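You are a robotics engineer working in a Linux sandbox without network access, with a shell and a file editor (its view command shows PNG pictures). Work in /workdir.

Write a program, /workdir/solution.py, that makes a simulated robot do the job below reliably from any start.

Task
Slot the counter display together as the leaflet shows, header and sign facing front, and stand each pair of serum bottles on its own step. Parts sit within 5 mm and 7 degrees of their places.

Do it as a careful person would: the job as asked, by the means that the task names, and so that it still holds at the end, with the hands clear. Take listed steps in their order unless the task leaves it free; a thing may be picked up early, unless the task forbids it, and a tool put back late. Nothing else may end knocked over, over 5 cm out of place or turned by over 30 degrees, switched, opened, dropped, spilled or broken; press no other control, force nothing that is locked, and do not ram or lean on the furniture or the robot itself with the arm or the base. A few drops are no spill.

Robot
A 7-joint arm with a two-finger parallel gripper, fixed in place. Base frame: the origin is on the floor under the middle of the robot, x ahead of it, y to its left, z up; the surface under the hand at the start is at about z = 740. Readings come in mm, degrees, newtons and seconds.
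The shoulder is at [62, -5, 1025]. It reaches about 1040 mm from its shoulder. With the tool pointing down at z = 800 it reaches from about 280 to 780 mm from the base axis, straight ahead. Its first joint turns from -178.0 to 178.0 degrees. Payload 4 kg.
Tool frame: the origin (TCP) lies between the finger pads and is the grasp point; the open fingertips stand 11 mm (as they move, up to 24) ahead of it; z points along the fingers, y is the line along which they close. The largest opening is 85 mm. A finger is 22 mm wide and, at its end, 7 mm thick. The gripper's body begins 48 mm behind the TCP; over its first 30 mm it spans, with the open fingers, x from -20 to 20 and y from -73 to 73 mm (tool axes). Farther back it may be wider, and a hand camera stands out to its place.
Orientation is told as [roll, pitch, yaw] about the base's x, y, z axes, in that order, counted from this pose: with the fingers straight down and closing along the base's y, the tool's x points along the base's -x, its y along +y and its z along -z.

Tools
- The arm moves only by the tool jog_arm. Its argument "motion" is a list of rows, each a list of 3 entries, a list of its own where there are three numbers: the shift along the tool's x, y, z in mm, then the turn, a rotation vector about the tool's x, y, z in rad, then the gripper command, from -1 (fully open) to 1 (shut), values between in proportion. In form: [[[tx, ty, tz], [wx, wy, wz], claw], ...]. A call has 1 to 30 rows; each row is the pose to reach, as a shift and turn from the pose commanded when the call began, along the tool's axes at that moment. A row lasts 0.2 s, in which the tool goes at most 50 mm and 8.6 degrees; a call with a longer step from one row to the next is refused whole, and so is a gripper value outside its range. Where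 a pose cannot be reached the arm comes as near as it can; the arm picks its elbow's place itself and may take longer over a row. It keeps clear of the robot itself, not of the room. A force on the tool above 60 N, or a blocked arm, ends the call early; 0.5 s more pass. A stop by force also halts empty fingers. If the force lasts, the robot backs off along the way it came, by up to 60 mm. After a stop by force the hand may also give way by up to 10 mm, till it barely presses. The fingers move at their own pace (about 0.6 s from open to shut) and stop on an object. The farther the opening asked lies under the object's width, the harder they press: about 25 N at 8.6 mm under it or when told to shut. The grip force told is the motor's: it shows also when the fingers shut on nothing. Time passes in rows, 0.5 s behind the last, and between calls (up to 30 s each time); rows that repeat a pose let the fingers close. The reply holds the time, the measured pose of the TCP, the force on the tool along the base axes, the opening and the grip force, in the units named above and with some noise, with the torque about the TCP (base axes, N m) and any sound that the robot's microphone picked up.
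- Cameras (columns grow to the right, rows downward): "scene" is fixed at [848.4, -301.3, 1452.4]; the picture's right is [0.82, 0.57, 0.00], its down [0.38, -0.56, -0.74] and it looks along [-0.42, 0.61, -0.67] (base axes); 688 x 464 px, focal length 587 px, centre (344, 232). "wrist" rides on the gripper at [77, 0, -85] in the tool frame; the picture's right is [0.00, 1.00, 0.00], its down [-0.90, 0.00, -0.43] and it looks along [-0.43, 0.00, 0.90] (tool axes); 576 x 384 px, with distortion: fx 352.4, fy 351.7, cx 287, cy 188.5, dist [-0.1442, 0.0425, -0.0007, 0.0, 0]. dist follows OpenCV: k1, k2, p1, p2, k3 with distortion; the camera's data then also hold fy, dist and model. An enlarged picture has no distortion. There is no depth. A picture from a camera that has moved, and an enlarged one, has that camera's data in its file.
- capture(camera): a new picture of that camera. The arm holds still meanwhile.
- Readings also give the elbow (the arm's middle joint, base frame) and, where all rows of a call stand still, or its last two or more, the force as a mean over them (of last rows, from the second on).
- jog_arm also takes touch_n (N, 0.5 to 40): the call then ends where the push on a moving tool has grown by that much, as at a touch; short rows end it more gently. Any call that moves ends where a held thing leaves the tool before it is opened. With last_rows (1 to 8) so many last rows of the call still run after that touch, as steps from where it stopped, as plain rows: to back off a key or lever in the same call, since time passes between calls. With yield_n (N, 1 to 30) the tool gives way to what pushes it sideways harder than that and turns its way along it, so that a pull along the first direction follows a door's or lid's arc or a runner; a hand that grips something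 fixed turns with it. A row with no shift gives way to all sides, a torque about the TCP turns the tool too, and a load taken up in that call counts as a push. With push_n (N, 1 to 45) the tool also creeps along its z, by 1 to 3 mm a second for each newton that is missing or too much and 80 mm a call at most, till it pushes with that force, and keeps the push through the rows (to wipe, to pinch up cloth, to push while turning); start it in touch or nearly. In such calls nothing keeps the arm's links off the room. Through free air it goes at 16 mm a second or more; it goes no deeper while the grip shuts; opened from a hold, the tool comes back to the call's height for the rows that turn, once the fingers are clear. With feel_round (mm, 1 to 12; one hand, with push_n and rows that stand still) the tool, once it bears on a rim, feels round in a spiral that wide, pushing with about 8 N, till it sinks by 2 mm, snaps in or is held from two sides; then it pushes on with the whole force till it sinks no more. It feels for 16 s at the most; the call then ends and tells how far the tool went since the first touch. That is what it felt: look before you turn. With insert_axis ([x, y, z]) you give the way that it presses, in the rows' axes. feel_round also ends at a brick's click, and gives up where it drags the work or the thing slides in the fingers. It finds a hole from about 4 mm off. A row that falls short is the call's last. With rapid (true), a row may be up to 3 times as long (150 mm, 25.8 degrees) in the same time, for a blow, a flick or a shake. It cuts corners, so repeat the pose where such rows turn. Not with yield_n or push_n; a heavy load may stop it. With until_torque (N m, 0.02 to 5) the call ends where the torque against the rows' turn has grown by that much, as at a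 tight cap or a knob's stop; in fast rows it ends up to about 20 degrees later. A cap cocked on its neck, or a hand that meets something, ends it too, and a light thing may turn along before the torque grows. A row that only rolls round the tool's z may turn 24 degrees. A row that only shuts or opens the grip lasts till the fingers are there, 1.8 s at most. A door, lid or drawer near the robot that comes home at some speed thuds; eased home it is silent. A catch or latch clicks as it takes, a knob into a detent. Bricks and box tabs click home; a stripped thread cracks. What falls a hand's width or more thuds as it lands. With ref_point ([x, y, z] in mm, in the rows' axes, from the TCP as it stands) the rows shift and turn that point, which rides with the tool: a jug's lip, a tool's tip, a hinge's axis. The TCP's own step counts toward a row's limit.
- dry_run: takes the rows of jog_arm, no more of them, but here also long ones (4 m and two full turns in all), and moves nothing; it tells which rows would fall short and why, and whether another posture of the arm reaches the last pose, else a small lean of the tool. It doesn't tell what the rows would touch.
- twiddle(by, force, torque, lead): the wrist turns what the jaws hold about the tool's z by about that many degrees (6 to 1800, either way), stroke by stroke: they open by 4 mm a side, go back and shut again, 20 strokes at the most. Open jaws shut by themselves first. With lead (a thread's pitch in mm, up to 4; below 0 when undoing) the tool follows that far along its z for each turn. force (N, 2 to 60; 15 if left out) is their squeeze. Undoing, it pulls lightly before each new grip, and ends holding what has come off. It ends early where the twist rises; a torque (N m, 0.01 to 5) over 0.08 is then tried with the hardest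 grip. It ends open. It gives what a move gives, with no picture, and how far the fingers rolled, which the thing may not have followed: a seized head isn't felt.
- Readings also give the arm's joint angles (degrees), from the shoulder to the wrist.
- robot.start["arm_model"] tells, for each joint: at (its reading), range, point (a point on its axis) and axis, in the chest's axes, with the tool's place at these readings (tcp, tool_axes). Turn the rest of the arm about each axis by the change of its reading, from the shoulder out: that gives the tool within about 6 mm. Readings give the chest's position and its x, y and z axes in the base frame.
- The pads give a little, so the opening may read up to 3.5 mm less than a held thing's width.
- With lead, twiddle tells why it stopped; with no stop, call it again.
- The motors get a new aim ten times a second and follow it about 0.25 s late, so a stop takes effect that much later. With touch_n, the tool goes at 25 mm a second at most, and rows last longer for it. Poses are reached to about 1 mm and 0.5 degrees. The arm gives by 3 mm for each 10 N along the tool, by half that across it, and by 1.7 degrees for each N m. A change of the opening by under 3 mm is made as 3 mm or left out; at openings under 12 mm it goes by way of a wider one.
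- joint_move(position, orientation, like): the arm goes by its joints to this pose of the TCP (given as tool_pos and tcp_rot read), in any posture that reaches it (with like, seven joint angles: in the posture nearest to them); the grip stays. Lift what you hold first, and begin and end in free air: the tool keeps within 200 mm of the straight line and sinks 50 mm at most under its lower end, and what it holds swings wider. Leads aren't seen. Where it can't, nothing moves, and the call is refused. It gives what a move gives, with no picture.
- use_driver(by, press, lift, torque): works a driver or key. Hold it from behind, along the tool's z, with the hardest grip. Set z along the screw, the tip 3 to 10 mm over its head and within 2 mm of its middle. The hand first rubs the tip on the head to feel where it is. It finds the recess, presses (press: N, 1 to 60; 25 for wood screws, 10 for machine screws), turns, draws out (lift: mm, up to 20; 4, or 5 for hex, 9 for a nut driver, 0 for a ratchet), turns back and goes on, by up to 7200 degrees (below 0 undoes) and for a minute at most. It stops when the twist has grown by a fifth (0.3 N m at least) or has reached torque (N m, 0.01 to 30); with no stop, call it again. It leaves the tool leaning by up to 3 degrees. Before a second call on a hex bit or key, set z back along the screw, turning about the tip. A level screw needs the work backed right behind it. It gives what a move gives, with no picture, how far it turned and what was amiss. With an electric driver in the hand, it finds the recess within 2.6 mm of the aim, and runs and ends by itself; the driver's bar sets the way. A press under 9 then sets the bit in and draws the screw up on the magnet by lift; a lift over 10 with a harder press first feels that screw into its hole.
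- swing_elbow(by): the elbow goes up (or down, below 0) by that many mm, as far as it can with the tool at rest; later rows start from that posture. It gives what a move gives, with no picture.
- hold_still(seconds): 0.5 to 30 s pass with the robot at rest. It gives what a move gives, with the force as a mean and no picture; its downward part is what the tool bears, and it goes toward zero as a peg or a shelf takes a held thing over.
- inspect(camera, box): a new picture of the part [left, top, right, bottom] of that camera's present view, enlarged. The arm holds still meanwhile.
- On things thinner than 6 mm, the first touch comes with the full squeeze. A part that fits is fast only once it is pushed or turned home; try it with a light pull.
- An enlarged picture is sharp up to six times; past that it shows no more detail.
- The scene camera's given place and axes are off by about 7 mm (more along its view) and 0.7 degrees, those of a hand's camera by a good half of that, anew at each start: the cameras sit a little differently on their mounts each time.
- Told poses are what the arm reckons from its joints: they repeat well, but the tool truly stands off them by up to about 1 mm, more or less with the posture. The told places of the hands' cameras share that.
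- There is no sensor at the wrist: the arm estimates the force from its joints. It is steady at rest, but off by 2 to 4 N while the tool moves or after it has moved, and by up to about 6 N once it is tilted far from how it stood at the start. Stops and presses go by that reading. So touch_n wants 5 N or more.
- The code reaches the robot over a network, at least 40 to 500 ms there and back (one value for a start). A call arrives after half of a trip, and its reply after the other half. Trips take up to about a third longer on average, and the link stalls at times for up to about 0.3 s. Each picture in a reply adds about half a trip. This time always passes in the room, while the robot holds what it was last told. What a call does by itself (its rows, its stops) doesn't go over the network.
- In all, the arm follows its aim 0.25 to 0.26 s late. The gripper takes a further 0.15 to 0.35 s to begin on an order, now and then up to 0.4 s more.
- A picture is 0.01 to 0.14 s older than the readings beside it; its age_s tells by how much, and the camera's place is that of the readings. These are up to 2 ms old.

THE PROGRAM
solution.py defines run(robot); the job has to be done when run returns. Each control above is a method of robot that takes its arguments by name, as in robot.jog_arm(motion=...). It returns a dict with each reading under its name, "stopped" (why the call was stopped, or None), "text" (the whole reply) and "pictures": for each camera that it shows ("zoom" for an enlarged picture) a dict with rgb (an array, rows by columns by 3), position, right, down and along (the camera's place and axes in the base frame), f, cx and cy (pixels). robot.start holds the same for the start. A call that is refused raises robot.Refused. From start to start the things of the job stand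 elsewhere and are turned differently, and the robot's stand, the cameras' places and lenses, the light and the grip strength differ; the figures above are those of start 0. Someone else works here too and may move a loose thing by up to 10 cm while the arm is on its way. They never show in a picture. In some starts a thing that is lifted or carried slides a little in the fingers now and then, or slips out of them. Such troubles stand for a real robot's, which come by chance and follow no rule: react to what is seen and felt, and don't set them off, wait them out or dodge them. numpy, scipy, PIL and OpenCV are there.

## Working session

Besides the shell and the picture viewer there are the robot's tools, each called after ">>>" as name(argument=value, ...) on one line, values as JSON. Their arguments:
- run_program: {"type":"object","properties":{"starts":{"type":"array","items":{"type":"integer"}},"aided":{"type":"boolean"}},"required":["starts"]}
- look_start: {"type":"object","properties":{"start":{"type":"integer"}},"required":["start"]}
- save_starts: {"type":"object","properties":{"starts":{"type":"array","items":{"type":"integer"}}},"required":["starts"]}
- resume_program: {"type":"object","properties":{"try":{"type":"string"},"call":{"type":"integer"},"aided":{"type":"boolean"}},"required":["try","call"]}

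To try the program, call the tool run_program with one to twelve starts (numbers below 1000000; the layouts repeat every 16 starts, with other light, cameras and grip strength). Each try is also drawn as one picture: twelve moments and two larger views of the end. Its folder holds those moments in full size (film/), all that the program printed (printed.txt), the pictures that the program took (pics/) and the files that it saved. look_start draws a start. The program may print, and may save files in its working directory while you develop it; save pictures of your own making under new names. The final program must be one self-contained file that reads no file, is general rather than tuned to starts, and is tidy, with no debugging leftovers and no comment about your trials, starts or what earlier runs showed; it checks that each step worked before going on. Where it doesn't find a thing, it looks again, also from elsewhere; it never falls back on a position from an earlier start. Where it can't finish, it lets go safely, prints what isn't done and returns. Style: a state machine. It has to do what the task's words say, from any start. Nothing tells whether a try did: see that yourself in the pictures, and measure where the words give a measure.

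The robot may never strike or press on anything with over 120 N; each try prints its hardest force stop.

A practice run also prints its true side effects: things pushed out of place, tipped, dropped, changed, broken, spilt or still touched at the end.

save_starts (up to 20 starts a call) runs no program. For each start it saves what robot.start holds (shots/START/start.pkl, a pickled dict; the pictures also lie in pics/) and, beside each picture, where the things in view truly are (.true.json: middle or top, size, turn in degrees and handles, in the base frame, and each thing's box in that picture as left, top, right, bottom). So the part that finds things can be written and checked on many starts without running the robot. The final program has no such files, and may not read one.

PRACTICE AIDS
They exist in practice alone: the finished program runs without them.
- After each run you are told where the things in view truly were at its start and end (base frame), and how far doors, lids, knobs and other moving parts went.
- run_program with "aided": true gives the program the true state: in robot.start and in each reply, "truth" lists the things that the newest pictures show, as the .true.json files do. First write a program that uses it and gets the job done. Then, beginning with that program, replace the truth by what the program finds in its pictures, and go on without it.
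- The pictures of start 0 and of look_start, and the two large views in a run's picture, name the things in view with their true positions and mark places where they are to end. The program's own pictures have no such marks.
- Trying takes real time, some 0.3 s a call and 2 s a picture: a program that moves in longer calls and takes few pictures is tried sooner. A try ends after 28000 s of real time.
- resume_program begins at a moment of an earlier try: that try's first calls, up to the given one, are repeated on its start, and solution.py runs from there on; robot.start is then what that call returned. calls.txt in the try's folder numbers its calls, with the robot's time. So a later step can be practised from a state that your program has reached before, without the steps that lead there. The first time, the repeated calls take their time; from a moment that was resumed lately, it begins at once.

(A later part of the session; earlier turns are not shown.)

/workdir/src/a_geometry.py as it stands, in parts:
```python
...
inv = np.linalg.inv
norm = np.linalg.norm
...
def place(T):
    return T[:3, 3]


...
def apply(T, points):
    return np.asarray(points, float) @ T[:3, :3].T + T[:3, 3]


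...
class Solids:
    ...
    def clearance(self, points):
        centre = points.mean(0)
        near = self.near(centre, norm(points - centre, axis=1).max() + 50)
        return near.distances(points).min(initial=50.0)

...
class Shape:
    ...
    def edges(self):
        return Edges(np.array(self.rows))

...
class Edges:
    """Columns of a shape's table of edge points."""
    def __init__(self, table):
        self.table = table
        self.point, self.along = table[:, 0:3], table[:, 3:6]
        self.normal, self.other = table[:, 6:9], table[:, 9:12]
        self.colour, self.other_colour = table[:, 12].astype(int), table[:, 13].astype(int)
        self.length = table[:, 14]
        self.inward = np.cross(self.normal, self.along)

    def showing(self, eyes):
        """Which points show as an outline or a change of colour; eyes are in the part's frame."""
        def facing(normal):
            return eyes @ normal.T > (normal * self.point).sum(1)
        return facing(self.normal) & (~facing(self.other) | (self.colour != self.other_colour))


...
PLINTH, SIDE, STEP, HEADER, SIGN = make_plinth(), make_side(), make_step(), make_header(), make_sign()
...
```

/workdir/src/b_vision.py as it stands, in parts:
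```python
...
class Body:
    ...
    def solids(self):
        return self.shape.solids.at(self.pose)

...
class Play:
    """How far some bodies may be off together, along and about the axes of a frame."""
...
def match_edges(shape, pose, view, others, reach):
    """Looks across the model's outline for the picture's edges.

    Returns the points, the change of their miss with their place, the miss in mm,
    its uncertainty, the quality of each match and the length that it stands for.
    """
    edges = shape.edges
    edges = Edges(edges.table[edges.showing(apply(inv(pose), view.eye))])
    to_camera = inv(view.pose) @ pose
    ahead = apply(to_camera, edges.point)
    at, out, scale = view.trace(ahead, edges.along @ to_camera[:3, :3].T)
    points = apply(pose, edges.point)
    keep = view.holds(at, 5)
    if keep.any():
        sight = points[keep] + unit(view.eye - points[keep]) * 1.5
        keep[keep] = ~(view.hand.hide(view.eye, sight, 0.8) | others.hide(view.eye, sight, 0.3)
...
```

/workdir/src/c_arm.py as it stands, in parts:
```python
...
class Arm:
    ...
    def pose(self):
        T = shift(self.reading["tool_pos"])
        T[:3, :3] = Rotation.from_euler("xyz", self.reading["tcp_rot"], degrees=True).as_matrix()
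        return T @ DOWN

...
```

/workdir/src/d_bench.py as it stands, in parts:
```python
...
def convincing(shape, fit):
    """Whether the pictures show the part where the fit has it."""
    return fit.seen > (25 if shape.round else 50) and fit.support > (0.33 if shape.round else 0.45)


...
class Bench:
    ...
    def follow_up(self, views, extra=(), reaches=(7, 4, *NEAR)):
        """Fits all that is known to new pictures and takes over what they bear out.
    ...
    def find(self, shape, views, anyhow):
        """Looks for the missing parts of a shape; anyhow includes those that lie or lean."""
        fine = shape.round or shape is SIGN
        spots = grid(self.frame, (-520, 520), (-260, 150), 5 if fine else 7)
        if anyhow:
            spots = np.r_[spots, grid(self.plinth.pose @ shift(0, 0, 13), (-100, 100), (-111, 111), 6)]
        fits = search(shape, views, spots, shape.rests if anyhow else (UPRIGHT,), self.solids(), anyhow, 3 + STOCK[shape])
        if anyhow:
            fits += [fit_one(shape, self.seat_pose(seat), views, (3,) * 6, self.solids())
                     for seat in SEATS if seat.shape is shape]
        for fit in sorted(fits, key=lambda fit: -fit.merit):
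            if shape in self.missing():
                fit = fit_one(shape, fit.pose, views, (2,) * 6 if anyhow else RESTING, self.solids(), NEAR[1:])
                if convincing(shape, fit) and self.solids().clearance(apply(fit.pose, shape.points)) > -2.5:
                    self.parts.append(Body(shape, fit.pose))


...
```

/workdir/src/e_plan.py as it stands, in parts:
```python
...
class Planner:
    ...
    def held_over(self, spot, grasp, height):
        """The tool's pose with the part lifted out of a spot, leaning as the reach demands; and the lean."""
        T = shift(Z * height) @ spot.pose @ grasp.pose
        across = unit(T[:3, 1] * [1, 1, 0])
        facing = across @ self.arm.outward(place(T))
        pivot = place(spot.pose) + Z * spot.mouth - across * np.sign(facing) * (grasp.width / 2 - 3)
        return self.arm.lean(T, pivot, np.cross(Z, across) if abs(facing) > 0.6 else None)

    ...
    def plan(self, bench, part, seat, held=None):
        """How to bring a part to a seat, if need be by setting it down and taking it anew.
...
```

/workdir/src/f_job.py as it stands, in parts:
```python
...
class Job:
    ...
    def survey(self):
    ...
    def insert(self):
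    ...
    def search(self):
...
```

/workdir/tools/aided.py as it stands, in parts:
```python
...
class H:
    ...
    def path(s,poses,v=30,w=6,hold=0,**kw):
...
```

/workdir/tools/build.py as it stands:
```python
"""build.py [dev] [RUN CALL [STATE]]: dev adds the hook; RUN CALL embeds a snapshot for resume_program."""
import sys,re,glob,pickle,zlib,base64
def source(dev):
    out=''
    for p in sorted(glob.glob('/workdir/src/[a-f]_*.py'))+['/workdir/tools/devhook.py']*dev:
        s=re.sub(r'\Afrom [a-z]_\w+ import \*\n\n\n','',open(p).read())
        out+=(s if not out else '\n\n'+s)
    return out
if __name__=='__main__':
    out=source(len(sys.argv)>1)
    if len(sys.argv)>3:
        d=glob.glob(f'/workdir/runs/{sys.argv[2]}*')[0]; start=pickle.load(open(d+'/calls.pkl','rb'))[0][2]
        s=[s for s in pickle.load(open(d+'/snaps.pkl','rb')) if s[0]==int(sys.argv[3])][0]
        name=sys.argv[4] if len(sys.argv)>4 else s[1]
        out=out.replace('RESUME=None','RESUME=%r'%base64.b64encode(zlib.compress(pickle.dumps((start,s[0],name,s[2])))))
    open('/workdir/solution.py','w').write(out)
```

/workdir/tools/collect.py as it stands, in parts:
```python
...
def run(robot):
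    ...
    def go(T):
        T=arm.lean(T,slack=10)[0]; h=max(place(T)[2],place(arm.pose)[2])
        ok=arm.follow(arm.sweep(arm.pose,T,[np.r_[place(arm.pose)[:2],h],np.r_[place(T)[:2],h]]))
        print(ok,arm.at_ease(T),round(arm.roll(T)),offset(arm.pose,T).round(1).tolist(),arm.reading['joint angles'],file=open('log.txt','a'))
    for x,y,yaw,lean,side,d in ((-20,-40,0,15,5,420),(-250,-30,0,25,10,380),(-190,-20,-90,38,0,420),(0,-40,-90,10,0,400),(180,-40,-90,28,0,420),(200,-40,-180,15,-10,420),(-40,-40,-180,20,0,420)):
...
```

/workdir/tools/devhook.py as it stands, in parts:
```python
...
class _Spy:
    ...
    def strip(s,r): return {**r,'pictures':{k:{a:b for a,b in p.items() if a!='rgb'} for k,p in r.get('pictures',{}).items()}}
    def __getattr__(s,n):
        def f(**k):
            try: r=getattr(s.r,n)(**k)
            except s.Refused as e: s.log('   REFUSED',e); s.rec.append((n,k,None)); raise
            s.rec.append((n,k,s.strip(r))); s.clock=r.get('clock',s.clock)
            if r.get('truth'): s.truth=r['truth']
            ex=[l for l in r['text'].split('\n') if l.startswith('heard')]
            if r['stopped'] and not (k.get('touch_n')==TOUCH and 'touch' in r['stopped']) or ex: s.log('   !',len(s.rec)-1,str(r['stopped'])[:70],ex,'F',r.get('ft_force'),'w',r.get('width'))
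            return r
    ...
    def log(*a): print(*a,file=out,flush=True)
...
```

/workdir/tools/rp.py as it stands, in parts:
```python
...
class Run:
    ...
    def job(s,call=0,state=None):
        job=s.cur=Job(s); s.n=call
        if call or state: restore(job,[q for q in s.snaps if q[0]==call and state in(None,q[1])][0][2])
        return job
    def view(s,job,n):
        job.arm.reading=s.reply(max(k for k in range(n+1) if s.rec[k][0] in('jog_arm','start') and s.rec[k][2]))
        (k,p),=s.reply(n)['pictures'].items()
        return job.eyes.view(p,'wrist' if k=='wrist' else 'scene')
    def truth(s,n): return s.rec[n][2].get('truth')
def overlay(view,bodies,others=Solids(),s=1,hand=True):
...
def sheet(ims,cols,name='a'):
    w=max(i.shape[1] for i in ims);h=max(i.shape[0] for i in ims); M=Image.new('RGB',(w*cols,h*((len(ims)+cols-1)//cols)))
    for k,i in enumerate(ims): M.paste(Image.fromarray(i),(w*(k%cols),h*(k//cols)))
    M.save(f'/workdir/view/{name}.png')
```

View /workdir/view/a.png

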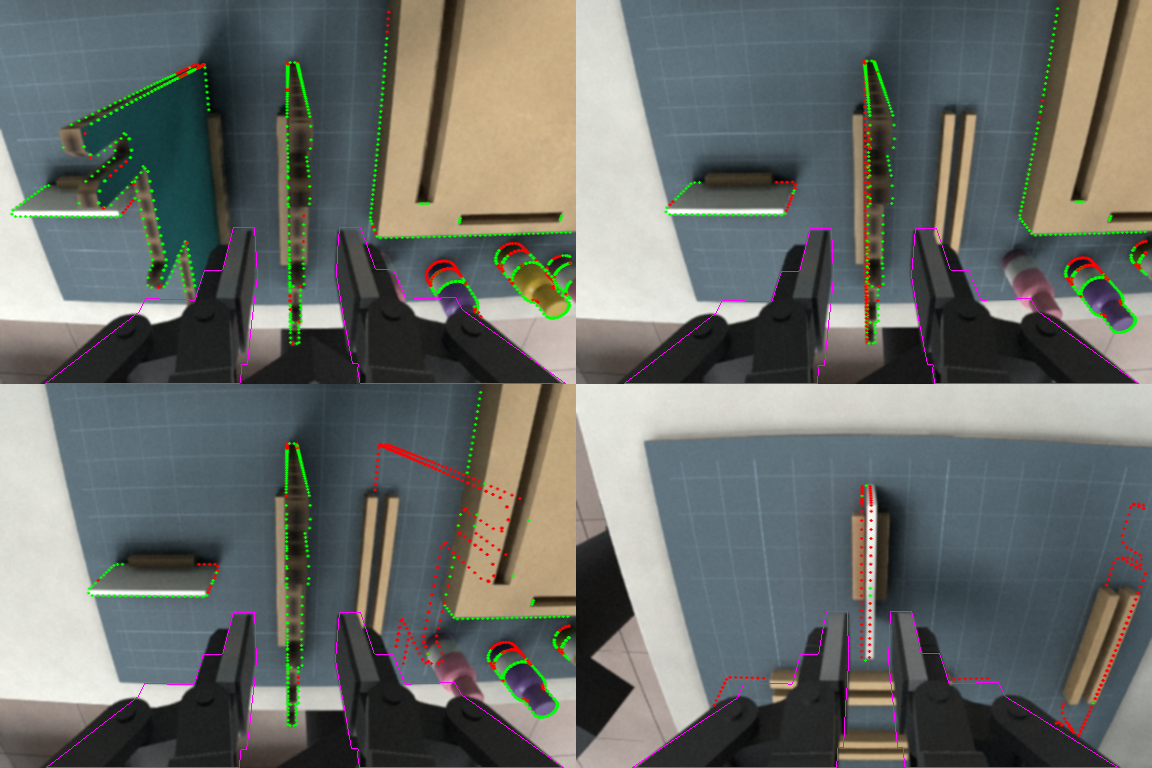

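```bash
cd /workdir && cat > /tmp/t.py <<'EOF'
import sys; sys.path.insert(0,'/workdir/tools')
from rp import *
r=Run('012_start0'); job=r.job(); job.survey()
print([(b.shape.name,np.round(place(b.pose)[:2]).tolist()) for b in job.bench.parts if b.shape.round])
job.bench.parts=[b for b in job.bench.parts if not(b.shape is SIDE and place(b.pose)[0]>290)]
side=[b for b in job.bench.parts if b.shape is SIDE][0]
for n in (44,57,70,83):
    f=job.bench.follow_up([r.view(job,n)],[Play([side],(5,5,.7,1.5,1.5,4))])[side]; print(n,f.seen,f.support,place(f.pose))
EOF
python /tmp/t.py
python - <<'EOF'
p='/workdir/src/b_vision.py'; s=open(p).read()
s=s.replace("edges = Edges(edges.table[edges.showing(apply(inv(pose), view.eye))])","edges = Edges(edges.table[edges.showing(apply(inv(pose), view.eye))])")
open(p,'w').write(s)
p='/workdir/src/a_geometry.py'; s=open(p).read()
s=s.replace("""        def facing(normal):
            return eyes @ normal.T > (normal * self.point).sum(1)
""","""        grazing = 0.05 * norm(eyes, axis=-1, keepdims=True)

        def facing(normal):
            return eyes @ normal.T > (normal * self.point).sum(1) + grazing * self.flat
""").replace("""        self.inward = np.cross(self.normal, self.along)
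""","""        self.flat = (self.normal * self.other).sum(1) < 0.9
""")
open(p,'w').write(s)
p='/workdir/src/d_bench.py'; s=open(p).read()
s=s.replace("""                if convincing(shape, fit) and self.solids().clearance(apply(fit.pose, shape.points)) > -2.5:
                    self.parts.append(Body(shape, fit.pose))
""","""                part, taken = Body(shape, fit.pose), self.solids()
                free = taken.clearance(part.points) > -2.5 and taken.clearance(part.solids.poses[:, :3, 3]) > 0
                if free and convincing(shape, fit):
                    self.parts.append(part)
""")
open(p,'w').write(s)
EOF
grep -n inward src/*.py | head; python /tmp/t.py
```

```text
[('pink bottle', [428.0, 169.0]), ('pink bottle', [428.0, 169.0]), ('yellow bottle', [400.0, 220.0]), ('yellow bottle', [400.0, 220.0]), ('purple bottle', [346.0, 251.0]), ('purple bottle', [346.0, 251.0])]
44 797.3869781991334 0.3850152200879636 [270.53 441.64 822.6 ]
57 796.3023967198244 0.4218539833958093 [269.53 440.58 822.96]
70 796.834382027901 0.4321838496064125 [270.49 441.1  822.65]
83 326.6136816472212 0.9394230363768753 [269.66 440.74 823.02]
src/e_plan.py:143:            for inward in (0, 70, 140):
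src/e_plan.py:144:                if rise + inward > best[0]:
src/e_plan.py:148:                corners.insert(1, middle - self.arm.outward(middle) * inward)
src/e_plan.py:154:                cost = rise + inward + 25 * max((wanted - rooms).max(), 0)
[('pink bottle', [428.0, 169.0]), ('pink bottle', [312.0, 302.0]), ('yellow bottle', [400.0, 220.0]), ('yellow bottle', [510.0, 87.0]), ('purple bottle', [346.0, 251.0]), ('purple bottle', [469.0, 128.0])]
44 331.2790233985208 0.9169169254536532 [270.59 441.7  822.57]
57 331.77769494145014 0.9523923968180915 [269.41 440.44 822.78]
70 332.4162367201932 0.9263466717800045 [269.33 439.81 822.9 ]
83 332.0047961107624 0.9326340388493448 [269.66 440.71 823.04]
```

```bash
cd /workdir && python tools/build.py dev && python -c "import solution" && cat > tools/lg.py <<'EOF'
"""lg.py RUNPREFIX: only the unusual lines of each log, and the end state against the truth."""
import sys,glob,re,pickle,numpy as np
NORMAL={'survey>choose','choose>approach','approach>grasp','grasp>carry','aim>insert','insert>release','verify>choose','choose>review','review>stop'}
for d in sorted(glob.glob(f'/workdir/runs/{sys.argv[1]}*'),key=lambda d:int(d.split('start')[1])):
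    L=open(d+'/log.txt').read().split('\n'); print('==',d.split('/')[-1],'layout',int(d.split('start')[1])%16,L[-2].split()[1] if len(L)>1 and len(L[-2].split())>1 else '',open(d+'/printed.txt').read().strip()[:200])
    seat=''; n=0
    for l in L:
        w=l.split()
        if not w: continue
        m=re.search(r'choose>approach (.*?) cost',l)
        if m: seat=m.group(1)
        odd=len(w)<3 or w[2] not in NORMAL or "missing ['" in l or "to ''" in l
        m=re.search(r'slip\(([^)]*)\)',l)
        if m and max(map(abs,map(float,m.group(1).split())))>3.5: odd=True
        m=re.search(r'misfit\(([^)]*)\) ([\d.]+)',l)
        if m and (np.linalg.norm(list(map(float,m.group(1).split())))>3 or float(m.group(2))>3): odd=True
        m=re.search(r'fit (\d+)/([\d.]+)',l)
        if m and float(m.group(2))<(.4 if 'bottle' in seat else .55): odd=True
        if odd:
            n+=1
            if n<=int(sys.argv[2] if len(sys.argv)>2 else 14): print('  ',seat[:12].ljust(12),l[:175])
EOF
```

```text
(no output)
```

>>> run_program(starts=[101,102,103,104,105,106,107,108], aided=true)

```text
start 101: the program ran to its end; ended at 554 s after 324 calls; force stops 0; side effects: none; picture: runs/013_start101/film.png
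truly, at the start (base frame, mm): display side middle [313.0, 468.0, 824.0], turned -45.0 degrees; display side middle [270.0, 511.0, 824.0], turned -45.0 degrees; display step middle [712.0, 288.0, 763.0], turned -45.0 degrees; serum bottle middle [429.0, 239.0, 782.0], turned -20.0 degrees; serum bottle middle [305.0, 362.0, 782.0], turned -95.0 degrees; display step middle [655.0, 231.0, 763.0], turned -45.0 degrees; serum bottle middle [491.0, 149.0, 782.0], turned 39.0 degrees; serum bottle middle [387.0, 280.0, 782.0], turned -45.0 degrees; display step middle [590.0, 201.0, 763.0], turned 137.0 degrees; serum bottle middle [346.0, 321.0, 782.0], turned -70.0 degrees; serum bottle middle [470.0, 198.0, 782.0], turned 5.0 degrees; display header middle [362.0, 645.0, 800.0], turned -45.0 degrees; display plinth middle [486.0, 416.0, 761.0], turned -45.0 degrees; display work board middle [458.0, 387.0, 750.0], turned -45.0 degrees; display leaflet middle [704.0, 595.0, 873.0], turned -33.0 degrees
truly, at the end (base frame, mm): display side middle [541.0, 374.0, 830.0], turned -45.0 degrees; display side middle [441.0, 473.0, 830.0], turned -45.0 degrees; display step middle [523.0, 455.0, 867.0], turned -45.0 degrees; serum bottle middle [470.0, 358.0, 850.0], turned -10.0 degrees; serum bottle middle [426.0, 402.0, 850.0], turned -112.0 degrees; display step middle [485.0, 418.0, 837.0], turned -45.0 degrees; serum bottle middle [507.0, 395.0, 880.0], turned 68.0 degrees; serum bottle middle [462.0, 441.0, 880.0], turned -36.0 degrees; display step middle [448.0, 380.0, 807.0], turned 135.0 degrees; serum bottle middle [500.0, 477.0, 910.0], turned -71.0 degrees; serum bottle middle [546.0, 433.0, 910.0], turned 21.0 degrees; display header middle [547.0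, 480.0, 912.0], turned -45.0 degrees; display sign middle [416.0, 348.0, 781.0], turned -45.0 degrees; display work board middle [457.0, 386.0, 750.0], turned -45.0 degrees; display plinth middle [485.0, 417.0, 761.0], turned -45.0 degrees
The display stands complete.

start 102: the program ran to its end; ended at 523 s after 309 calls; force stops 0; side effects: none; picture: runs/013_start102/film.png
truly, at the start (base frame, mm): display side middle [313.0, 468.0, 824.0], turned -45.0 degrees; display side middle [270.0, 511.0, 824.0], turned -45.0 degrees; display step middle [712.0, 288.0, 763.0], turned -45.0 degrees; serum bottle middle [429.0, 239.0, 782.0], turned -20.0 degrees; serum bottle middle [305.0, 362.0, 782.0], turned -95.0 degrees; display step middle [655.0, 231.0, 763.0], turned -45.0 degrees; serum bottle middle [499.0, 141.0, 782.0], turned 105.0 degrees; serum bottle middle [387.0, 280.0, 782.0], turned -45.0 degrees; display step middle [599.0, 175.0, 763.0], turned -45.0 degrees; serum bottle middle [346.0, 321.0, 782.0], turned -70.0 degrees; serum bottle middle [470.0, 198.0, 782.0], turned 5.0 degrees; display header middle [362.0, 645.0, 800.0], turned -45.0 degrees; display sign middle [206.0, 581.0, 769.0], turned -45.0 degrees
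truly, at the end (base frame, mm): display side middle [543.0, 373.0, 830.0], turned -45.0 degrees; display side middle [443.0, 472.0, 830.0], turned -45.0 degrees; display step middle [524.0, 455.0, 867.0], turned -45.0 degrees; serum bottle middle [472.0, 358.0, 850.0], turned -13.0 degrees; serum bottle middle [427.0, 403.0, 850.0], turned -99.0 degrees; display step middle [487.0, 417.0, 837.0], turned -45.0 degrees; serum bottle middle [509.0, 395.0, 880.0], turned 127.0 degrees; serum bottle middle [464.0, 440.0, 880.0], turned -42.0 degrees; display step middle [449.0, 380.0, 807.0], turned -45.0 degrees; serum bottle middle [502.0, 479.0, 910.0], turned -76.0 degrees; serum bottle middle [547.0, 434.0, 910.0], turned 31.0 degrees; display header middle [549.0, 478.0, 912.0], turned -45.0 degrees; display sign middle [418.0, 347.0, 781.0], turned -45.0 degrees; display work board middle [457.0, 386.0, 750.0], turned -45.0 degrees; display plinth middle [487.0, 416.0, 761.0], turned -45.0 degrees
The display stands complete.

start 103: the program ran to its end; ended at 260 s after 137 calls; force stops 0; side effects: none; picture: runs/013_start103/film.png
truly, at the start (base frame, mm): display side middle [313.0, 468.0, 824.0], turned -45.0 degrees; display side middle [270.0, 511.0, 824.0], turned -45.0 degrees; display step middle [739.0, 286.0, 763.0], turned -32.0 degrees; serum bottle middle [429.0, 239.0, 782.0], turned -20.0 degrees; serum bottle middle [284.0, 385.0, 782.0], turned 146.0 degrees; display step middle [655.0, 231.0, 763.0], turned -45.0 degrees; serum bottle middle [511.0, 157.0, 782.0], turned 30.0 degrees; serum bottle middle [387.0, 280.0, 782.0], turned -45.0 degrees; display step middle [599.0, 175.0, 763.0], turned -45.0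 degrees; serum bottle middle [346.0, 321.0, 782.0], turned -70.0 degrees; serum bottle middle [470.0, 198.0, 782.0], turned 5.0 degrees; display header middle [362.0, 645.0, 800.0], turned -45.0 degrees; display sign middle [206.0, 581.0, 769.0], turned -45.0 degrees
truly, at the end (base frame, mm): display side middle [544.0, 376.0, 830.0], turned -45.0 degrees; display side middle [445.0, 475.0, 830.0], turned -45.0 degrees; display step middle [739.0, 286.0, 763.0], turned -32.0 degrees; serum bottle middle [429.0, 239.0, 782.0], turned -20.0 degrees; serum bottle middle [284.0, 385.0, 782.0], turned 146.0 degrees; display step middle [489.0, 420.0, 837.0], turned -45.0 degrees; serum bottle middle [511.0, 157.0, 782.0], turned 30.0 degrees; serum bottle middle [388.0, 280.0, 782.0], turned -45.0 degrees; display step middle [452.0, 382.0, 807.0], turned -45.0 degrees; serum bottle middle [346.0, 321.0, 782.0], turned -70.0 degrees; serum bottle middle [470.0, 198.0, 782.0], turned 5.0 degrees; display header middle [362.0, 645.0, 800.0], turned -45.0 degrees; display sign middle [206.0, 581.0, 769.0], turned -45.0 degrees; display work board middle [458.0, 387.0, 750.0], turned -45.0 degrees; display plinth middle [488.0, 418.0, 761.0], turned -45.0 degrees
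Stopped: too many looks for a way to take the top step
Not done: top step, header, left purple bottle, right purple bottle, left yellow bottle, right yellow bottle, left pink bottle, right pink bottle, sign

start 104: the program ran to its end; ended at 1152 s after 746 calls; force stops 0; side effects: none; picture: runs/013_start104/film.png
truly, at the start (base frame, mm): display side middle [383.0, 468.0, 824.0], turned -45.0 degrees; display side middle [341.0, 511.0, 824.0], turned -45.0 degrees; display step middle [783.0, 288.0, 763.0], turned -45.0 degrees; serum bottle middle [499.0, 239.0, 782.0], turned -20.0 degrees; serum bottle middle [376.0, 362.0, 782.0], turned -95.0 degrees; display step middle [726.0, 231.0, 763.0], turned -45.0 degrees; serum bottle middle [581.0, 157.0, 782.0], turned 30.0 degrees; serum bottle middle [458.0, 280.0, 782.0], turned -45.0 degrees; display step middle [670.0, 175.0, 763.0], turned -45.0 degrees; serum bottle middle [417.0, 321.0, 782.0], turned -70.0 degrees; serum bottle middle [540.0, 198.0, 782.0], turned 5.0 degrees; display header middle [433.0, 645.0, 800.0], turned -45.0 degrees; display sign middle [277.0, 581.0, 769.0], turned -45.0 degrees; display work board middle [528.0, 387.0, 750.0], turned -45.0 degrees; display plinth middle [557.0, 416.0, 761.0], turned -45.0 degrees
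truly, at the end (base frame, mm): display side middle [624.0, 383.0, 830.0], turned -48.0 degrees; display side middle [531.0, 488.0, 830.0], turned -48.0 degrees; display step middle [611.0, 465.0, 867.0], turned -49.0 degrees; serum bottle middle [500.0, 239.0, 782.0], turned -20.0 degrees; serum bottle middle [377.0, 362.0, 782.0], turned -95.0 degrees; display step middle [572.0, 430.0, 837.0], turned -49.0 degrees; serum bottle middle [582.0, 157.0, 782.0], turned 30.0 degrees; serum bottle middle [459.0, 280.0, 782.0], turned -45.0 degrees; display step middle [532.0, 395.0, 807.0], turned -48.0 degrees; serum bottle middle [418.0, 321.0, 782.0], turned -70.0 degrees; serum bottle middle [541.0, 198.0, 782.0], turned 5.0 degrees; display header middle [384.0, 470.0, 801.0], turned -135.0 degrees; display sign middle [278.0, 582.0, 769.0], turned -45.0 degrees; display plinth middle [570.0, 429.0, 761.0], turned -48.0 degrees; display work board middle [529.0, 387.0, 750.0], turned -45.0 degrees; display leaflet middle [734.0, 629.0, 873.0], turned -47.0 degrees
Stopped: too many grasps of the header
Not done: header, left purple bottle, right purple bottle, left yellow bottle, right yellow bottle, left pink bottle, right pink bottle, sign

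start 105: the program ran to its end; ended at 1431 s after 996 calls; force stops 0; side effects: none; picture: runs/013_start105/film.png
truly, at the start (base frame, mm): display side middle [348.0, 503.0, 824.0], turned -45.0 degrees; display side middle [305.0, 546.0, 824.0], turned -45.0 degrees; display step middle [747.0, 323.0, 763.0], turned -45.0 degrees; serum bottle middle [464.0, 274.0, 782.0], turned -20.0 degrees; serum bottle middle [341.0, 397.0, 782.0], turned -95.0 degrees; display step middle [691.0, 267.0, 763.0], turned -45.0 degrees; serum bottle middle [546.0, 192.0, 782.0], turned 30.0 degrees; serum bottle middle [423.0, 315.0, 782.0], turned -45.0 degrees; display step middle [634.0, 210.0, 763.0], turned -45.0 degrees; serum bottle middle [397.0, 351.0, 782.0], turned -71.0 degrees; serum bottle middle [505.0, 233.0, 782.0], turned 5.0 degrees; display header middle [397.0, 680.0, 800.0], turned -45.0 degrees; display sign middle [242.0, 617.0, 769.0], turned -45.0 degrees; display work board middle [493.0, 422.0, 750.0], turned -45.0 degrees; display plinth middle [522.0, 451.0, 761.0], turned -45.0 degrees
truly, at the end (base frame, mm): display side middle [580.0, 407.0, 830.0], turned -45.0 degrees; display side middle [483.0, 508.0, 830.0], turned -45.0 degrees; display step middle [563.0, 489.0, 867.0], turned -46.0 degrees; serum bottle middle [465.0, 273.0, 782.0], turned -20.0 degrees; serum bottle middle [342.0, 396.0, 782.0], turned -95.0 degrees; display step middle [526.0, 452.0, 837.0], turned -46.0 degrees; serum bottle middle [548.0, 191.0, 782.0], turned 30.0 degrees; serum bottle middle [424.0, 314.0, 782.0], turned -45.0 degrees; display step middle [488.0, 415.0, 807.0], turned -46.0 degrees; serum bottle middle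 [399.0, 349.0, 782.0], turned -71.0 degrees; serum bottle middle [506.0, 232.0, 782.0], turned 5.0 degrees; display header middle [351.0, 504.0, 800.0], turned -135.0 degrees; display sign middle [243.0, 615.0, 769.0], turned -45.0 degrees; display plinth middle [525.0, 451.0, 761.0], turned -45.0 degrees; display work board middle [494.0, 421.0, 750.0], turned -45.0 degrees; display leaflet middle [731.0, 576.0, 873.0], turned -44.0 degrees
Stopped: too many grasps of the header
Not done: header, left purple bottle, right purple bottle, left yellow bottle, right yellow bottle, left pink bottle, right pink bottle, sign

start 106: the program ran to its end; ended at 846 s after 657 calls; force stops 0; side effects: none; picture: runs/013_start106/film.png
truly, at the start (base frame, mm): display side middle [454.0, 468.0, 824.0], turned -45.0 degrees; display side middle [412.0, 511.0, 824.0], turned -45.0 degrees; display step middle [853.0, 288.0, 763.0], turned -45.0 degrees; serum bottle middle [570.0, 239.0, 782.0], turned -20.0 degrees; serum bottle middle [436.0, 355.0, 782.0], turned 142.0 degrees; display step middle [797.0, 231.0, 763.0], turned -45.0 degrees; serum bottle middle [652.0, 157.0, 782.0], turned 30.0 degrees; serum bottle middle [529.0, 280.0, 782.0], turned -45.0 degrees; display step middle [740.0, 175.0, 763.0], turned -45.0 degrees; serum bottle middle [488.0, 321.0, 782.0], turned -70.0 degrees; serum bottle middle [611.0, 198.0, 782.0], turned 5.0 degrees; display header middle [503.0, 645.0, 800.0], turned -45.0 degrees; display sign middle [348.0, 581.0, 769.0], turned -45.0 degrees
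truly, at the end (base frame, mm): display side middle [677.0, 367.0, 830.0], turned -48.0 degrees; display side middle [584.0, 471.0, 830.0], turned -48.0 degrees; display step middle [663.0, 449.0, 867.0], turned -48.0 degrees; serum bottle middle [569.0, 237.0, 782.0], turned -20.0 degrees; serum bottle middle [434.0, 353.0, 782.0], turned 142.0 degrees; display step middle [624.0, 414.0, 837.0], turned -48.0 degrees; serum bottle middle [651.0, 156.0, 782.0], turned 30.0 degrees; serum bottle middle [528.0, 278.0, 782.0], turned -45.0 degrees; display step middle [585.0, 378.0, 807.0], turned -48.0 degrees; serum bottle middle [487.0, 319.0, 782.0], turned -70.0 degrees; serum bottle middle [610.0, 196.0, 782.0], turned 5.0 degrees; display header middle [455.0, 467.0, 801.0], turned 45.0 degrees; display sign middle [346.0, 579.0, 769.0], turned -45.0 degrees; display plinth middle [624.0, 414.0, 761.0], turned -48.0 degrees; display work board middle [597.0, 385.0, 750.0], turned -45.0 degrees; display leaflet middle [890.0, 527.0, 873.0], turned -51.0 degrees
Stopped: too many grasps of the header
Not done: header, left purple bottle, right purple bottle, left yellow bottle, right yellow bottle, left pink bottle, right pink bottle, sign

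start 107: the program ran to its end; ended at 455 s after 311 calls; force stops 0; side effects: none; picture: runs/013_start107/film.png
truly, at the start (base frame, mm): display side middle [313.0, 468.0, 824.0], turned -45.0 degrees; display side middle [270.0, 511.0, 824.0], turned -45.0 degrees; display step middle [712.0, 288.0, 763.0], turned -45.0 degrees; serum bottle middle [429.0, 239.0, 782.0], turned -20.0 degrees; serum bottle middle [280.0, 369.0, 782.0], turned 105.0 degrees; display step middle [655.0, 231.0, 763.0], turned -45.0 degrees; serum bottle middle [511.0, 157.0, 782.0], turned 30.0 degrees; serum bottle middle [385.0, 287.0, 782.0], turned 91.0 degrees; display step middle [599.0, 175.0, 763.0], turned -45.0 degrees; serum bottle middle [346.0, 321.0, 782.0], turned -70.0 degrees; serum bottle middle [470.0, 198.0, 782.0], turned 5.0 degrees; display header middle [362.0, 645.0, 800.0], turned -45.0 degrees; display sign middle [206.0, 581.0, 769.0], turned -45.0 degrees; display plinth middle [486.0, 416.0, 761.0], turned -45.0 degrees; display work board middle [458.0, 387.0, 750.0], turned -45.0 degrees
truly, at the end (base frame, mm): display side middle [545.0, 373.0, 830.0], turned -45.0 degrees; display side middle [446.0, 472.0, 830.0], turned -45.0 degrees; display step middle [527.0, 454.0, 867.0], turned -45.0 degrees; serum bottle middle [476.0, 356.0, 850.0], turned -2.0 degrees; serum bottle middle [429.0, 400.0, 850.0], turned 96.0 degrees; display step middle [490.0, 416.0, 837.0], turned -45.0 degrees; serum bottle middle [513.0, 394.0, 880.0], turned 53.0 degrees; serum bottle middle [467.0, 439.0, 880.0], turned 89.0 degrees; display step middle [452.0, 379.0, 807.0], turned -45.0 degrees; serum bottle middle [504.0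, 477.0, 910.0], turned -38.0 degrees; serum bottle middle [549.0, 432.0, 910.0], turned 30.0 degrees; display header middle [552.0, 479.0, 912.0], turned -45.0 degrees; display sign middle [419.0, 347.0, 781.0], turned -45.0 degrees; display work board middle [457.0, 387.0, 750.0], turned -45.0 degrees; display plinth middle [488.0, 416.0, 761.0], turned -45.0 degrees
The display stands complete.

start 108: the program ran to its end; ended at 80 s after 87 calls; force stops 0; side effects: none; picture: runs/013_start108/film.png
truly, at the start (base frame, mm): display side middle [419.0, 433.0, 824.0], turned -45.0 degrees; display side middle [376.0, 475.0, 824.0], turned -45.0 degrees; display step middle [818.0, 252.0, 763.0], turned -45.0 degrees; serum bottle middle [549.0, 211.0, 782.0], turned 156.0 degrees; serum bottle middle [419.0, 337.0, 782.0], turned -121.0 degrees; display step middle [762.0, 196.0, 763.0], turned -45.0 degrees; serum bottle middle [640.0, 124.0, 782.0], turned -106.0 degrees; serum bottle middle [494.0, 245.0, 782.0], turned -45.0 degrees; display step middle [705.0, 139.0, 763.0], turned -45.0 degrees; serum bottle middle [453.0, 286.0, 782.0], turned -70.0 degrees; serum bottle middle [576.0, 163.0, 782.0], turned 5.0 degrees; display header middle [468.0, 610.0, 800.0], turned -45.0 degrees; display sign middle [313.0, 546.0, 769.0], turned -45.0 degrees
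truly, at the end (base frame, mm): display side middle [419.0, 433.0, 824.0], turned -45.0 degrees; display side middle [376.0, 475.0, 824.0], turned -45.0 degrees; display step middle [818.0, 252.0, 763.0], turned -45.0 degrees; serum bottle middle [549.0, 211.0, 782.0], turned 156.0 degrees; serum bottle middle [419.0, 337.0, 782.0], turned -121.0 degrees; display step middle [762.0, 196.0, 763.0], turned -45.0 degrees; serum bottle middle [640.0, 124.0, 782.0], turned -106.0 degrees; serum bottle middle [494.0, 245.0, 782.0], turned -45.0 degrees; display step middle [705.0, 139.0, 763.0], turned -45.0 degrees; serum bottle middle [453.0, 286.0, 782.0], turned -70.0 degrees; serum bottle middle [576.0, 163.0, 782.0], turned 5.0 degrees; display header middle [468.0, 610.0, 800.0], turned -45.0 degrees; display sign middle [313.0, 546.0, 769.0], turned -45.0 degrees
Stopped: too many stopped moves
Not done: right side, left side, front step, middle step, top step, header, left purple bottle, right purple bottle, left yellow bottle, right yellow bottle, left pink bottle, right pink bottle, sign
```

```bash
cd /workdir && python tools/lg.py 013 12
```

```text
== 013_start101 layout 5 554s The display stands complete.
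   middle step  85 171s approach>search  fit 508/0.00 err(-8.8 62.2 -0.7) tilt 0/0
   middle step  88 186s search>choose missing [] step(261.5 -104.2 15.3)t0 err(0.7 -2.8 -1.2) tilt 0/0
   header       142 280s approach>grasp  fit 979/0.52 err(2.8 -1.7 -2.1) tilt 0/0
   header       153 297s aim>insert slip(3.6 -0.9 -0.6 -0.1 0.3 0.2) fit 1186/0.91 err(-0.6 -1.5 -2.1) tilt 1/1 | base fit 3179/0.93 err(-0.7 -2.1 -0.5) tilt 0/0
== 013_start102 layout 6 522s The display stands complete.
   front step      ! 81 stopped in row 10: the force on the tool changed by as much as was ask [] F [-0.5, 2.7, -0.3] w 44.1
   middle step  94 184s aim>insert slip(-0.2 -0.3 6.1 -0.0 0.2 -0.1) fit 745/0.97 err(1.3 -0.4 -2.0) tilt 0/0 | base fit 2182/0.97 err(0.9 0.1 -1.8) tilt 0/0
   header       127 246s approach>grasp  fit 957/0.53 err(2.0 -0.6 -0.2) tilt 1/0
   header       138 262s aim>insert slip(1.6 0.3 19.6 0.0 -1.1 0.0) fit 1443/0.98 err(0.1 0.3 -1.6) tilt 2/2 | base fit 2884/0.96 err(-0.2 -0.3 -1.5) tilt 0/0
   sign            ! 299 stopped in row 5: the force on the tool changed by as much as was aske [] F [-0.6, 1.5, 0.1] w 4.1
== 013_start103 layout 7 260s Stopped: too many looks for a way to take the top step
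Not done: top step, header, left purple bottle, right purple bottle, left yellow bottle, right yellow bottle, left pink bottle, right pink bottle
                0 26s survey>choose missing ['step']  err(0.5 -0.1 -1.0) tilt 0/0 cpu25
   right side   30 73s aim>insert slip(4.9 0.1 13.9 -0.1 -1.4 -0.2) fit 912/0.96 err(0.5 0.4 0.6) tilt 2/1 | base fit 1382/0.98 err(-0.2 0.9 -0.8) tilt 0/0
   right side      ! 37 stopped in row 6: the force on the tool changed by as much as was aske [] F [0.6, -1.1, 1.5] w 5.9
   left side       ! 59 stopped in row 6: the force on the tool changed by as much as was aske [] F [-0.4, -0.9, 1.7] w 5.9
   middle step  107 177s choose>search 
   middle step  107 195s search>choose missing [] step(140.3 140.4 16.2)t9 err(-0.7 0.1 -0.7) tilt 0/0 cpu13
   middle step  117 195s choose>search  cpu9
   middle step  117 232s search>choose missing [] step(140.2 140.5 16.2)t9 err(-0.5 0.0 -0.8) tilt 0/0
   middle step  127 232s choose>search  cpu9
   middle step  127 260s search>choose missing [] step(140.2 140.4 16.1)t9 err(-0.4 -0.1 -1.0) tilt 0/0
   middle step  137 260s choose>EXC  cpu9
== 013_start104 layout 8 1147s Stopped: too many grasps of the header
Not done: header, left purple bottle, right purple bottle, left yellow bottle, right yellow bottle, left pink bottle, right pink bottle, sign
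   middle step     ! 96 stopped in row 4: the held thing left the tool; the commanded pose is  [] F [-1.5, 0.1, 0.3] w 0.0
   middle step  95 186s carry>EXC 
   middle step  96 190s recover>search 
   middle step  98 203s search>choose missing []  err(0.2 1.3 -1.5) tilt 0/0 cpu8
   top step     141 274s aim>insert slip(-0.7 -1.1 3.8 -1.6 0.4 -0.1) fit 707/0.90 err(1.2 0.4 -2.2) tilt 1/1 | base fit 2260/0.95 err(-0.1 1.0 -2.2) tilt 0/0
   header       152 302s approach>grasp  fit 973/0.50 err(-6.3 0.4 -1.1) tilt 1/0
   header       163 320s aim>insert slip(-6.0 0.9 -2.0 -0.1 -1.0 0.0) fit 1158/0.96 err(0.4 1.2 -1.8) tilt 10/10 | base fit 3194/0.96 err(0.6 0.7 -2.1) tilt 0/0
   header          ! 170 stopped in row 6: the force on the tool changed by as much as was aske [] F [0.6, 1.2, 1.6] w 6.0
   header          ! 171 stopped in row 4: the force on the tool changed by as much as was aske [] F [-1.3, -0.8, -0.7] w 6.0
   header       165 332s insert>aim left 38.0 F(0.0 0.5 0.4) probes 7
   header          ! 179 stopped in row 7: the force on the tool changed by as much as was aske [] F [-0.6, -0.1, 0.4] w 6.0
   header          ! 180 stopped in row 4: the force on the tool changed by as much as was aske [] F [-1.5, 1.3, 0.5] w 6.0
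== 013_start105 layout 9 1427s Stopped: too many grasps of the header
Not done: header, left purple bottle, right purple bottle, left yellow bottle, right yellow bottle, left pink bottle, right pink bottle, sign
   right side      ! 37 stopped in row 6: the force on the tool changed by as much as was aske [] F [-1.2, 0.1, 0.0] w 5.9
   header          ! 149 stopped in row 7: the force on the tool changed by as much as was aske [] F [-2.2, 0.9, 0.6] w 5.9
   header          ! 150 stopped in row 3: the force on the tool changed by as much as was aske [] F [-0.9, 1.4, 1.9] w 5.9
   header       144 282s insert>aim left 38.6 F(-0.3 0.9 -2.8) probes 7
   header          ! 158 stopped in row 6: the force on the tool changed by as much as was aske [] F [0.4, 1.2, 0.0] w 5.9
   header          ! 159 stopped in row 3: the force on the tool changed by as much as was aske [] F [-0.7, 0.9, -0.4] w 5.9
   header       153 294s insert>aim left 39.4 F(-1.0 -0.1 -1.6) probes 6
   header          ! 167 stopped in row 7: the force on the tool changed by as much as was aske [] F [-2.7, -1.0, 0.6] w 5.9
   header          ! 168 stopped in row 3: the force on the tool changed by as much as was aske [] F [-2.8, -0.5, 0.0] w 5.9
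   header       162 305s insert>aim left 38.2 F(-2.7 0.6 -0.6) probes 5
   header          ! 176 stopped in row 3: the force on the tool changed by as much as was aske [] F [-1.5, -0.9, 0.1] w 5.9
   header          ! 177 stopped in row 4: the force on the tool changed by as much as was aske [] F [-1.6, 0.6, -1.1] w 5.9
== 013_start106 layout 10 844s Stopped: too many grasps of the header
Not done: header, left purple bottle, right purple bottle, left yellow bottle, right yellow bottle, left pink bottle, right pink bottle, sign
   top step     107 168s choose>approach top step cost 11.7 to '' lean 14.25 0.0 tilt 10
   top step     110 184s grasp>search w 62.3
   top step     113 199s search>choose missing [] step(227.7 -6.1 15.6)t1 err(-1.3 -0.5 -1.4) tilt 0/0 cpu9
   header       145 239s choose>approach header cost 10.8 to '' lean 8.0 0.0 tilt 15 cpu11
   header          ! 164 stopped in row 4: the force on the tool changed by as much as was aske [] F [0.2, -3.7, -0.8] w 5.9
   header          ! 187 stopped in row 7: the force on the tool changed by as much as was aske [] F [-2.3, -1.9, 0.7] w 5.9
   header          ! 188 stopped in row 3: the force on the tool changed by as much as was aske [] F [-2.2, -2.2, 0.6] w 5.9
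   header       182 313s insert>aim left 36.0 F(0.4 -1.2 -0.7) probes 7
   header          ! 196 stopped in row 6: the force on the tool changed by as much as was aske [] F [-2.8, -1.1, 0.6] w 5.9
   header          ! 197 stopped in row 4: the force on the tool changed by as much as was aske [] F [-2.1, -2.4, 1.0] w 5.9
   header       191 324s insert>aim left 36.8 F(-3.0 -1.7 -1.3) probes 6
   header          ! 205 stopped in row 6: the force on the tool changed by as much as was aske [] F [-2.7, -2.7, 0.8] w 5.9
== 013_start107 layout 11 455s The display stands complete.
   right side      ! 37 stopped in row 6: the force on the tool changed by as much as was aske [] F [-0.1, -0.3, 1.4] w 6.1
   left side       ! 59 stopped in row 6: the force on the tool changed by as much as was aske [] F [-1.1, -0.8, 0.4] w 6.1
   header       129 220s approach>grasp  fit 1015/0.50 err(1.1 -0.6 -0.8) tilt 1/0
== 013_start108 layout 12 80s Stopped: too many stopped moves
Not done: right side, left side, front step, middle step, top step, header, left purple bottle, right purple bottle, left yellow bottle, right yellow bottle, left pink 
                   REFUSED row 1 steps farther than a row can; nothing moved
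                0 5s survey>EXC 
                3 7s recover>survey 
                   REFUSED row 1 steps farther than a row can; nothing moved
                5 11s survey>EXC 
                10 13s recover>survey 
                   REFUSED row 1 steps farther than a row can; nothing moved
                12 17s survey>EXC 
                17 19s recover>survey 
                   REFUSED row 1 steps farther than a row can; nothing moved
                19 23s survey>EXC 
                24 26s recover>survey 
```

```bash
cd /workdir && cat > /tmp/t.py <<'EOF'
import sys; sys.path.insert(0,'/workdir/tools')
from rp import *
r=Run('013_start108')
for n in range(0,5):
    k,a,rep=r.rec[n]; print(n,k,len(a.get('motion',[])),np.array(a['motion'][-1][0]) if a.get('motion') else '',rep and rep['text'][:420].replace('\n',' | '))
r=Run('013_start105')
for n in range(145,152):
    k,a,rep=r.rec[n]; print(n,k,len(a.get('motion',[])),rep['tool_pos'],rep['tcp_rot'],rep['ft_force'],rep['joint angles'] if 'joint angles' in rep else '',rep['text'][:150].replace('\n',' | ') if rep['stopped'] else '')
job=r.job(144,'insert'); t=job.plan.target
for h in (39,30,27,20,10,0): T,l=job.planner.held_over(t,job.held,h); print(h,place(T),l)
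EOF
python /tmp/t.py
```

```text
0 start 0  clock: 0.0 | tool_pos: [482.3, -8.5, 1027.1] | tcp_rot: [0.0, -0.1, 0.0] | ft_force: [0.0, 0.0, 0.0] | wrist_torque: [0.0, 0.0, 0.0] | width: 85.2 | grasp_force: 0.1 | joint angles: [-46.5, 49.1, -95.2, 88.6, 49.1, 94.8, 134.1] | elbow: [267.1, -235.9, 1305.1] | chest position: [0.1, -0.1, 1024.8] | chest axes: [[1.0, 0.0, 0.0], [0.0, 1.0, 0.0], [0.0, 0.0, 1.0]]
1 jog_arm 4 [0. 0. 0.] clock: 1.4 | tool_pos: [482.3, -8.5, 1027.1] | tcp_rot: [0.0, -0.1, 0.0] | ft_force: [0.0, -0.1, 0.0] | mean force: [0.0, 0.01, 0.0] | wrist_torque: [0.01, 0.0, -0.01] | width: 85.2 | grasp_force: 0.1 | joint angles: [-46.5, 49.1, -95.2, 88.6, 49.1, 94.8, 134.1] | elbow: [267.1, -235.9, 1305.1] | joints allow a turn about the tool's z of: [350.0, -50.0] | chest position: [0.1, -0.1, 1024.8] | chest axes: [[1.0, 0.0, 0.0], [0.0, 1.0, 0.0], [
2 jog_arm 30 [  -9.48  249.18 -108.6 ] clock: 4.6 | tool_pos: [484.4, 61.7, 1135.0] | tcp_rot: [-2.0, -4.1, 56.3] | ft_force: [-0.2, -0.1, 1.4] | wrist_torque: [0.02, -0.03, 0.11] | width: 85.2 | grasp_force: 0.0 | joint angles: [-31.2, 54.0, -117.5, 74.5, 59.7, 117.2, 175.7] | elbow: [340.8, -187.1, 1276.0] | out of reach, approached as far as the arm can: row 11 (row 11: joint 6, 7 at its end (1 is at the shoulder); short by 7.0 mm and 6.0 degrees) | joints allow a turn ab
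3 jog_arm 7 [-206.61  127.04    9.67] None
4 jog_arm 3 [0. 0. 0.] clock: 6.0 | tool_pos: [484.5, 61.4, 1135.1] | tcp_rot: [-2.0, -4.1, 56.2] | ft_force: [0.0, 0.1, 1.5] | mean force: [0.01, 0.19, 1.4] | wrist_torque: [-0.01, -0.01, 0.08] | width: 85.2 | grasp_force: 0.1 | joint angles: [-31.2, 54.0, -117.4, 74.5, 59.7, 117.2, 175.7] | elbow: [341.1, -186.9, 1277.0] | joints allow a turn about the tool's z of: [360.0, 0.0] | chest position: [0.1, -0.1, 1024.8] | chest axes: [[1.0, 0.0, 0.0], [0.0, 1.0, 0.0
145 jog_arm 1 [583.4, 502.0, 968.6] [10.1, 20.1, -41.3] [-2.5, 0.7, -2.2] [31.7, 64.8, -21.9, 17.9, -1.4, 91.4, 96.7] 
146 jog_arm 1 [584.1, 501.8, 968.3] [9.6, 19.7, -41.0] [-1.8, 0.9, -1.0] [32.5, 66.5, -21.5, 13.7, -1.1, 94.4, 96.9] 
147 jog_arm 1 [584.4, 501.4, 970.0] [10.1, 20.0, -41.4] [-1.7, 1.7, -1.1] [31.8, 65.2, -21.8, 16.7, -1.4, 92.3, 96.6] 
148 jog_arm 1 [582.9, 501.8, 969.1] [9.7, 20.4, -40.9] [-0.8, 2.0, -0.7] [32.2, 66.3, -21.9, 14.3, -1.5, 94.1, 97.0] 
149 jog_arm 7 [586.5, 503.5, 949.9] [9.2, 20.0, -41.5] [-2.2, 0.9, 0.6] [32.3, 67.4, -21.5, 15.2, -1.2, 92.4, 97.0] clock: 278.9 | tool_pos: [586.5, 503.5, 949.9] | tcp_rot: [9.2, 20.0, -41.5] | ft_force: [-2.2, 0.9, 0.6] | wrist_torque: [-0.38, -0.01, 0.09] | width: 5.9 | gras
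150 jog_arm 3 [586.0, 504.0, 949.9] [9.3, 19.8, -41.5] [-0.9, 1.4, 1.9] [32.2, 66.9, -21.5, 16.3, -1.1, 91.6, 97.0] clock: 280.4 | tool_pos: [586.0, 504.0, 949.9] | tcp_rot: [9.3, 19.8, -41.5] | ft_force: [-0.9, 1.4, 1.9] | wrist_torque: [-0.15, 0.13, 0.13] | width: 5.9 | grasp
151 jog_arm 3 [583.3, 500.8, 978.3] [10.2, 19.9, -41.1] [-0.3, 0.9, -2.8] [32.1, 65.1, -21.7, 15.2, -1.4, 93.7, 96.6] 
39 [582.68 500.43 978.04] 9.75
30 [583.95 501.72 969.21] 9.5
27 [584.3  502.08 966.25] 9.5
20 [585.28 503.07 959.39] 9.25
10 [586.55 504.36 949.54] 9.0
0 [587.77 505.59 939.69] 8.75
```

```bash
cd /workdir && cat > /tmp/t.py <<'EOF'
import sys; sys.path.insert(0,'/workdir/tools')
from rp import *
import glob
print(np.array(Run('013_start108').start['arm_model']['range']).T)
for d in sorted(glob.glob('runs/013*')):
    r=Run(d.split('/')[1]); J=np.array([c[2]['joint angles'] for c in r.rec if c[2] and 'joint angles' in c[2]])
    short=[(n,[l for l in c[2]['text'].split('\n') if 'out of reach' in l][0][48:140]) for n,c in enumerate(r.rec) if c[2] and 'out of reach' in c[2]['text']]
    print(d[-3:],'J3',J[0,2],J[:,2].min(),J[:,2].max(),'J4',J[:,3].min(),J[:,3].max(),'J6',J[:,5].min(),J[:,5].max(),'J7',J[:,6].min(),J[:,6].max(),len(short),short[:2])
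r=Run('013_start103'); job=r.job(117,'choose')
caps=[n for n in range(3,20) if r.rec[n][0]=='capture']
sheet([overlay(r.view(job,n),[b for b in job.bench.bodies if b.shape is STEP and place(b.pose)[2]<780]) for n in [caps[k] for k in (0,4,5,6)]],2)
EOF
python /tmp/t.py
```

```text
[[-175. -126. -175.    2. -175. -117. -175.]
 [ 175.  126.  175.  145.  175.  117.  175.]]
101 J3 -1.4 -12.3 30.0 J4 14.5 112.5 J6 36.8 102.5 J7 -86.1 137.6 0 []
102 J3 -1.1 -7.0 38.2 J4 15.5 111.4 J6 37.0 101.9 J7 -83.6 95.5 0 []
103 J3 -1.9 -32.5 32.3 J4 49.1 111.6 J6 39.2 82.3 J7 -87.5 93.3 0 []
104 J3 -1.3 -11.5 37.5 J4 12.0 108.2 J6 33.5 98.0 J7 -85.9 131.1 0 []
105 J3 -43.1 -43.1 12.7 J4 10.9 104.2 J6 19.4 96.9 J7 -91.4 139.4 0 []
106 J3 -66.4 -66.4 6.4 J4 12.9 101.7 J6 34.2 108.4 J7 -94.0 153.4 0 []
107 J3 -23.5 -30.4 10.0 J4 14.0 111.2 J6 36.4 102.3 J7 -87.4 142.2 0 []
108 J3 -95.2 -124.6 -95.2 J4 73.8 88.6 J6 94.8 117.8 J7 134.1 175.9 37 [(2, 'row 11 (row 11: joint 6, 7 at its end (1 is at the shoulder); short by 7.0 mm and 6.0 degree'), (5, 'row 1 (row 1: joint 6, 7 at its end (1 is at the shoulder); short by 6.0 mm and 0.0 degrees)')]
```

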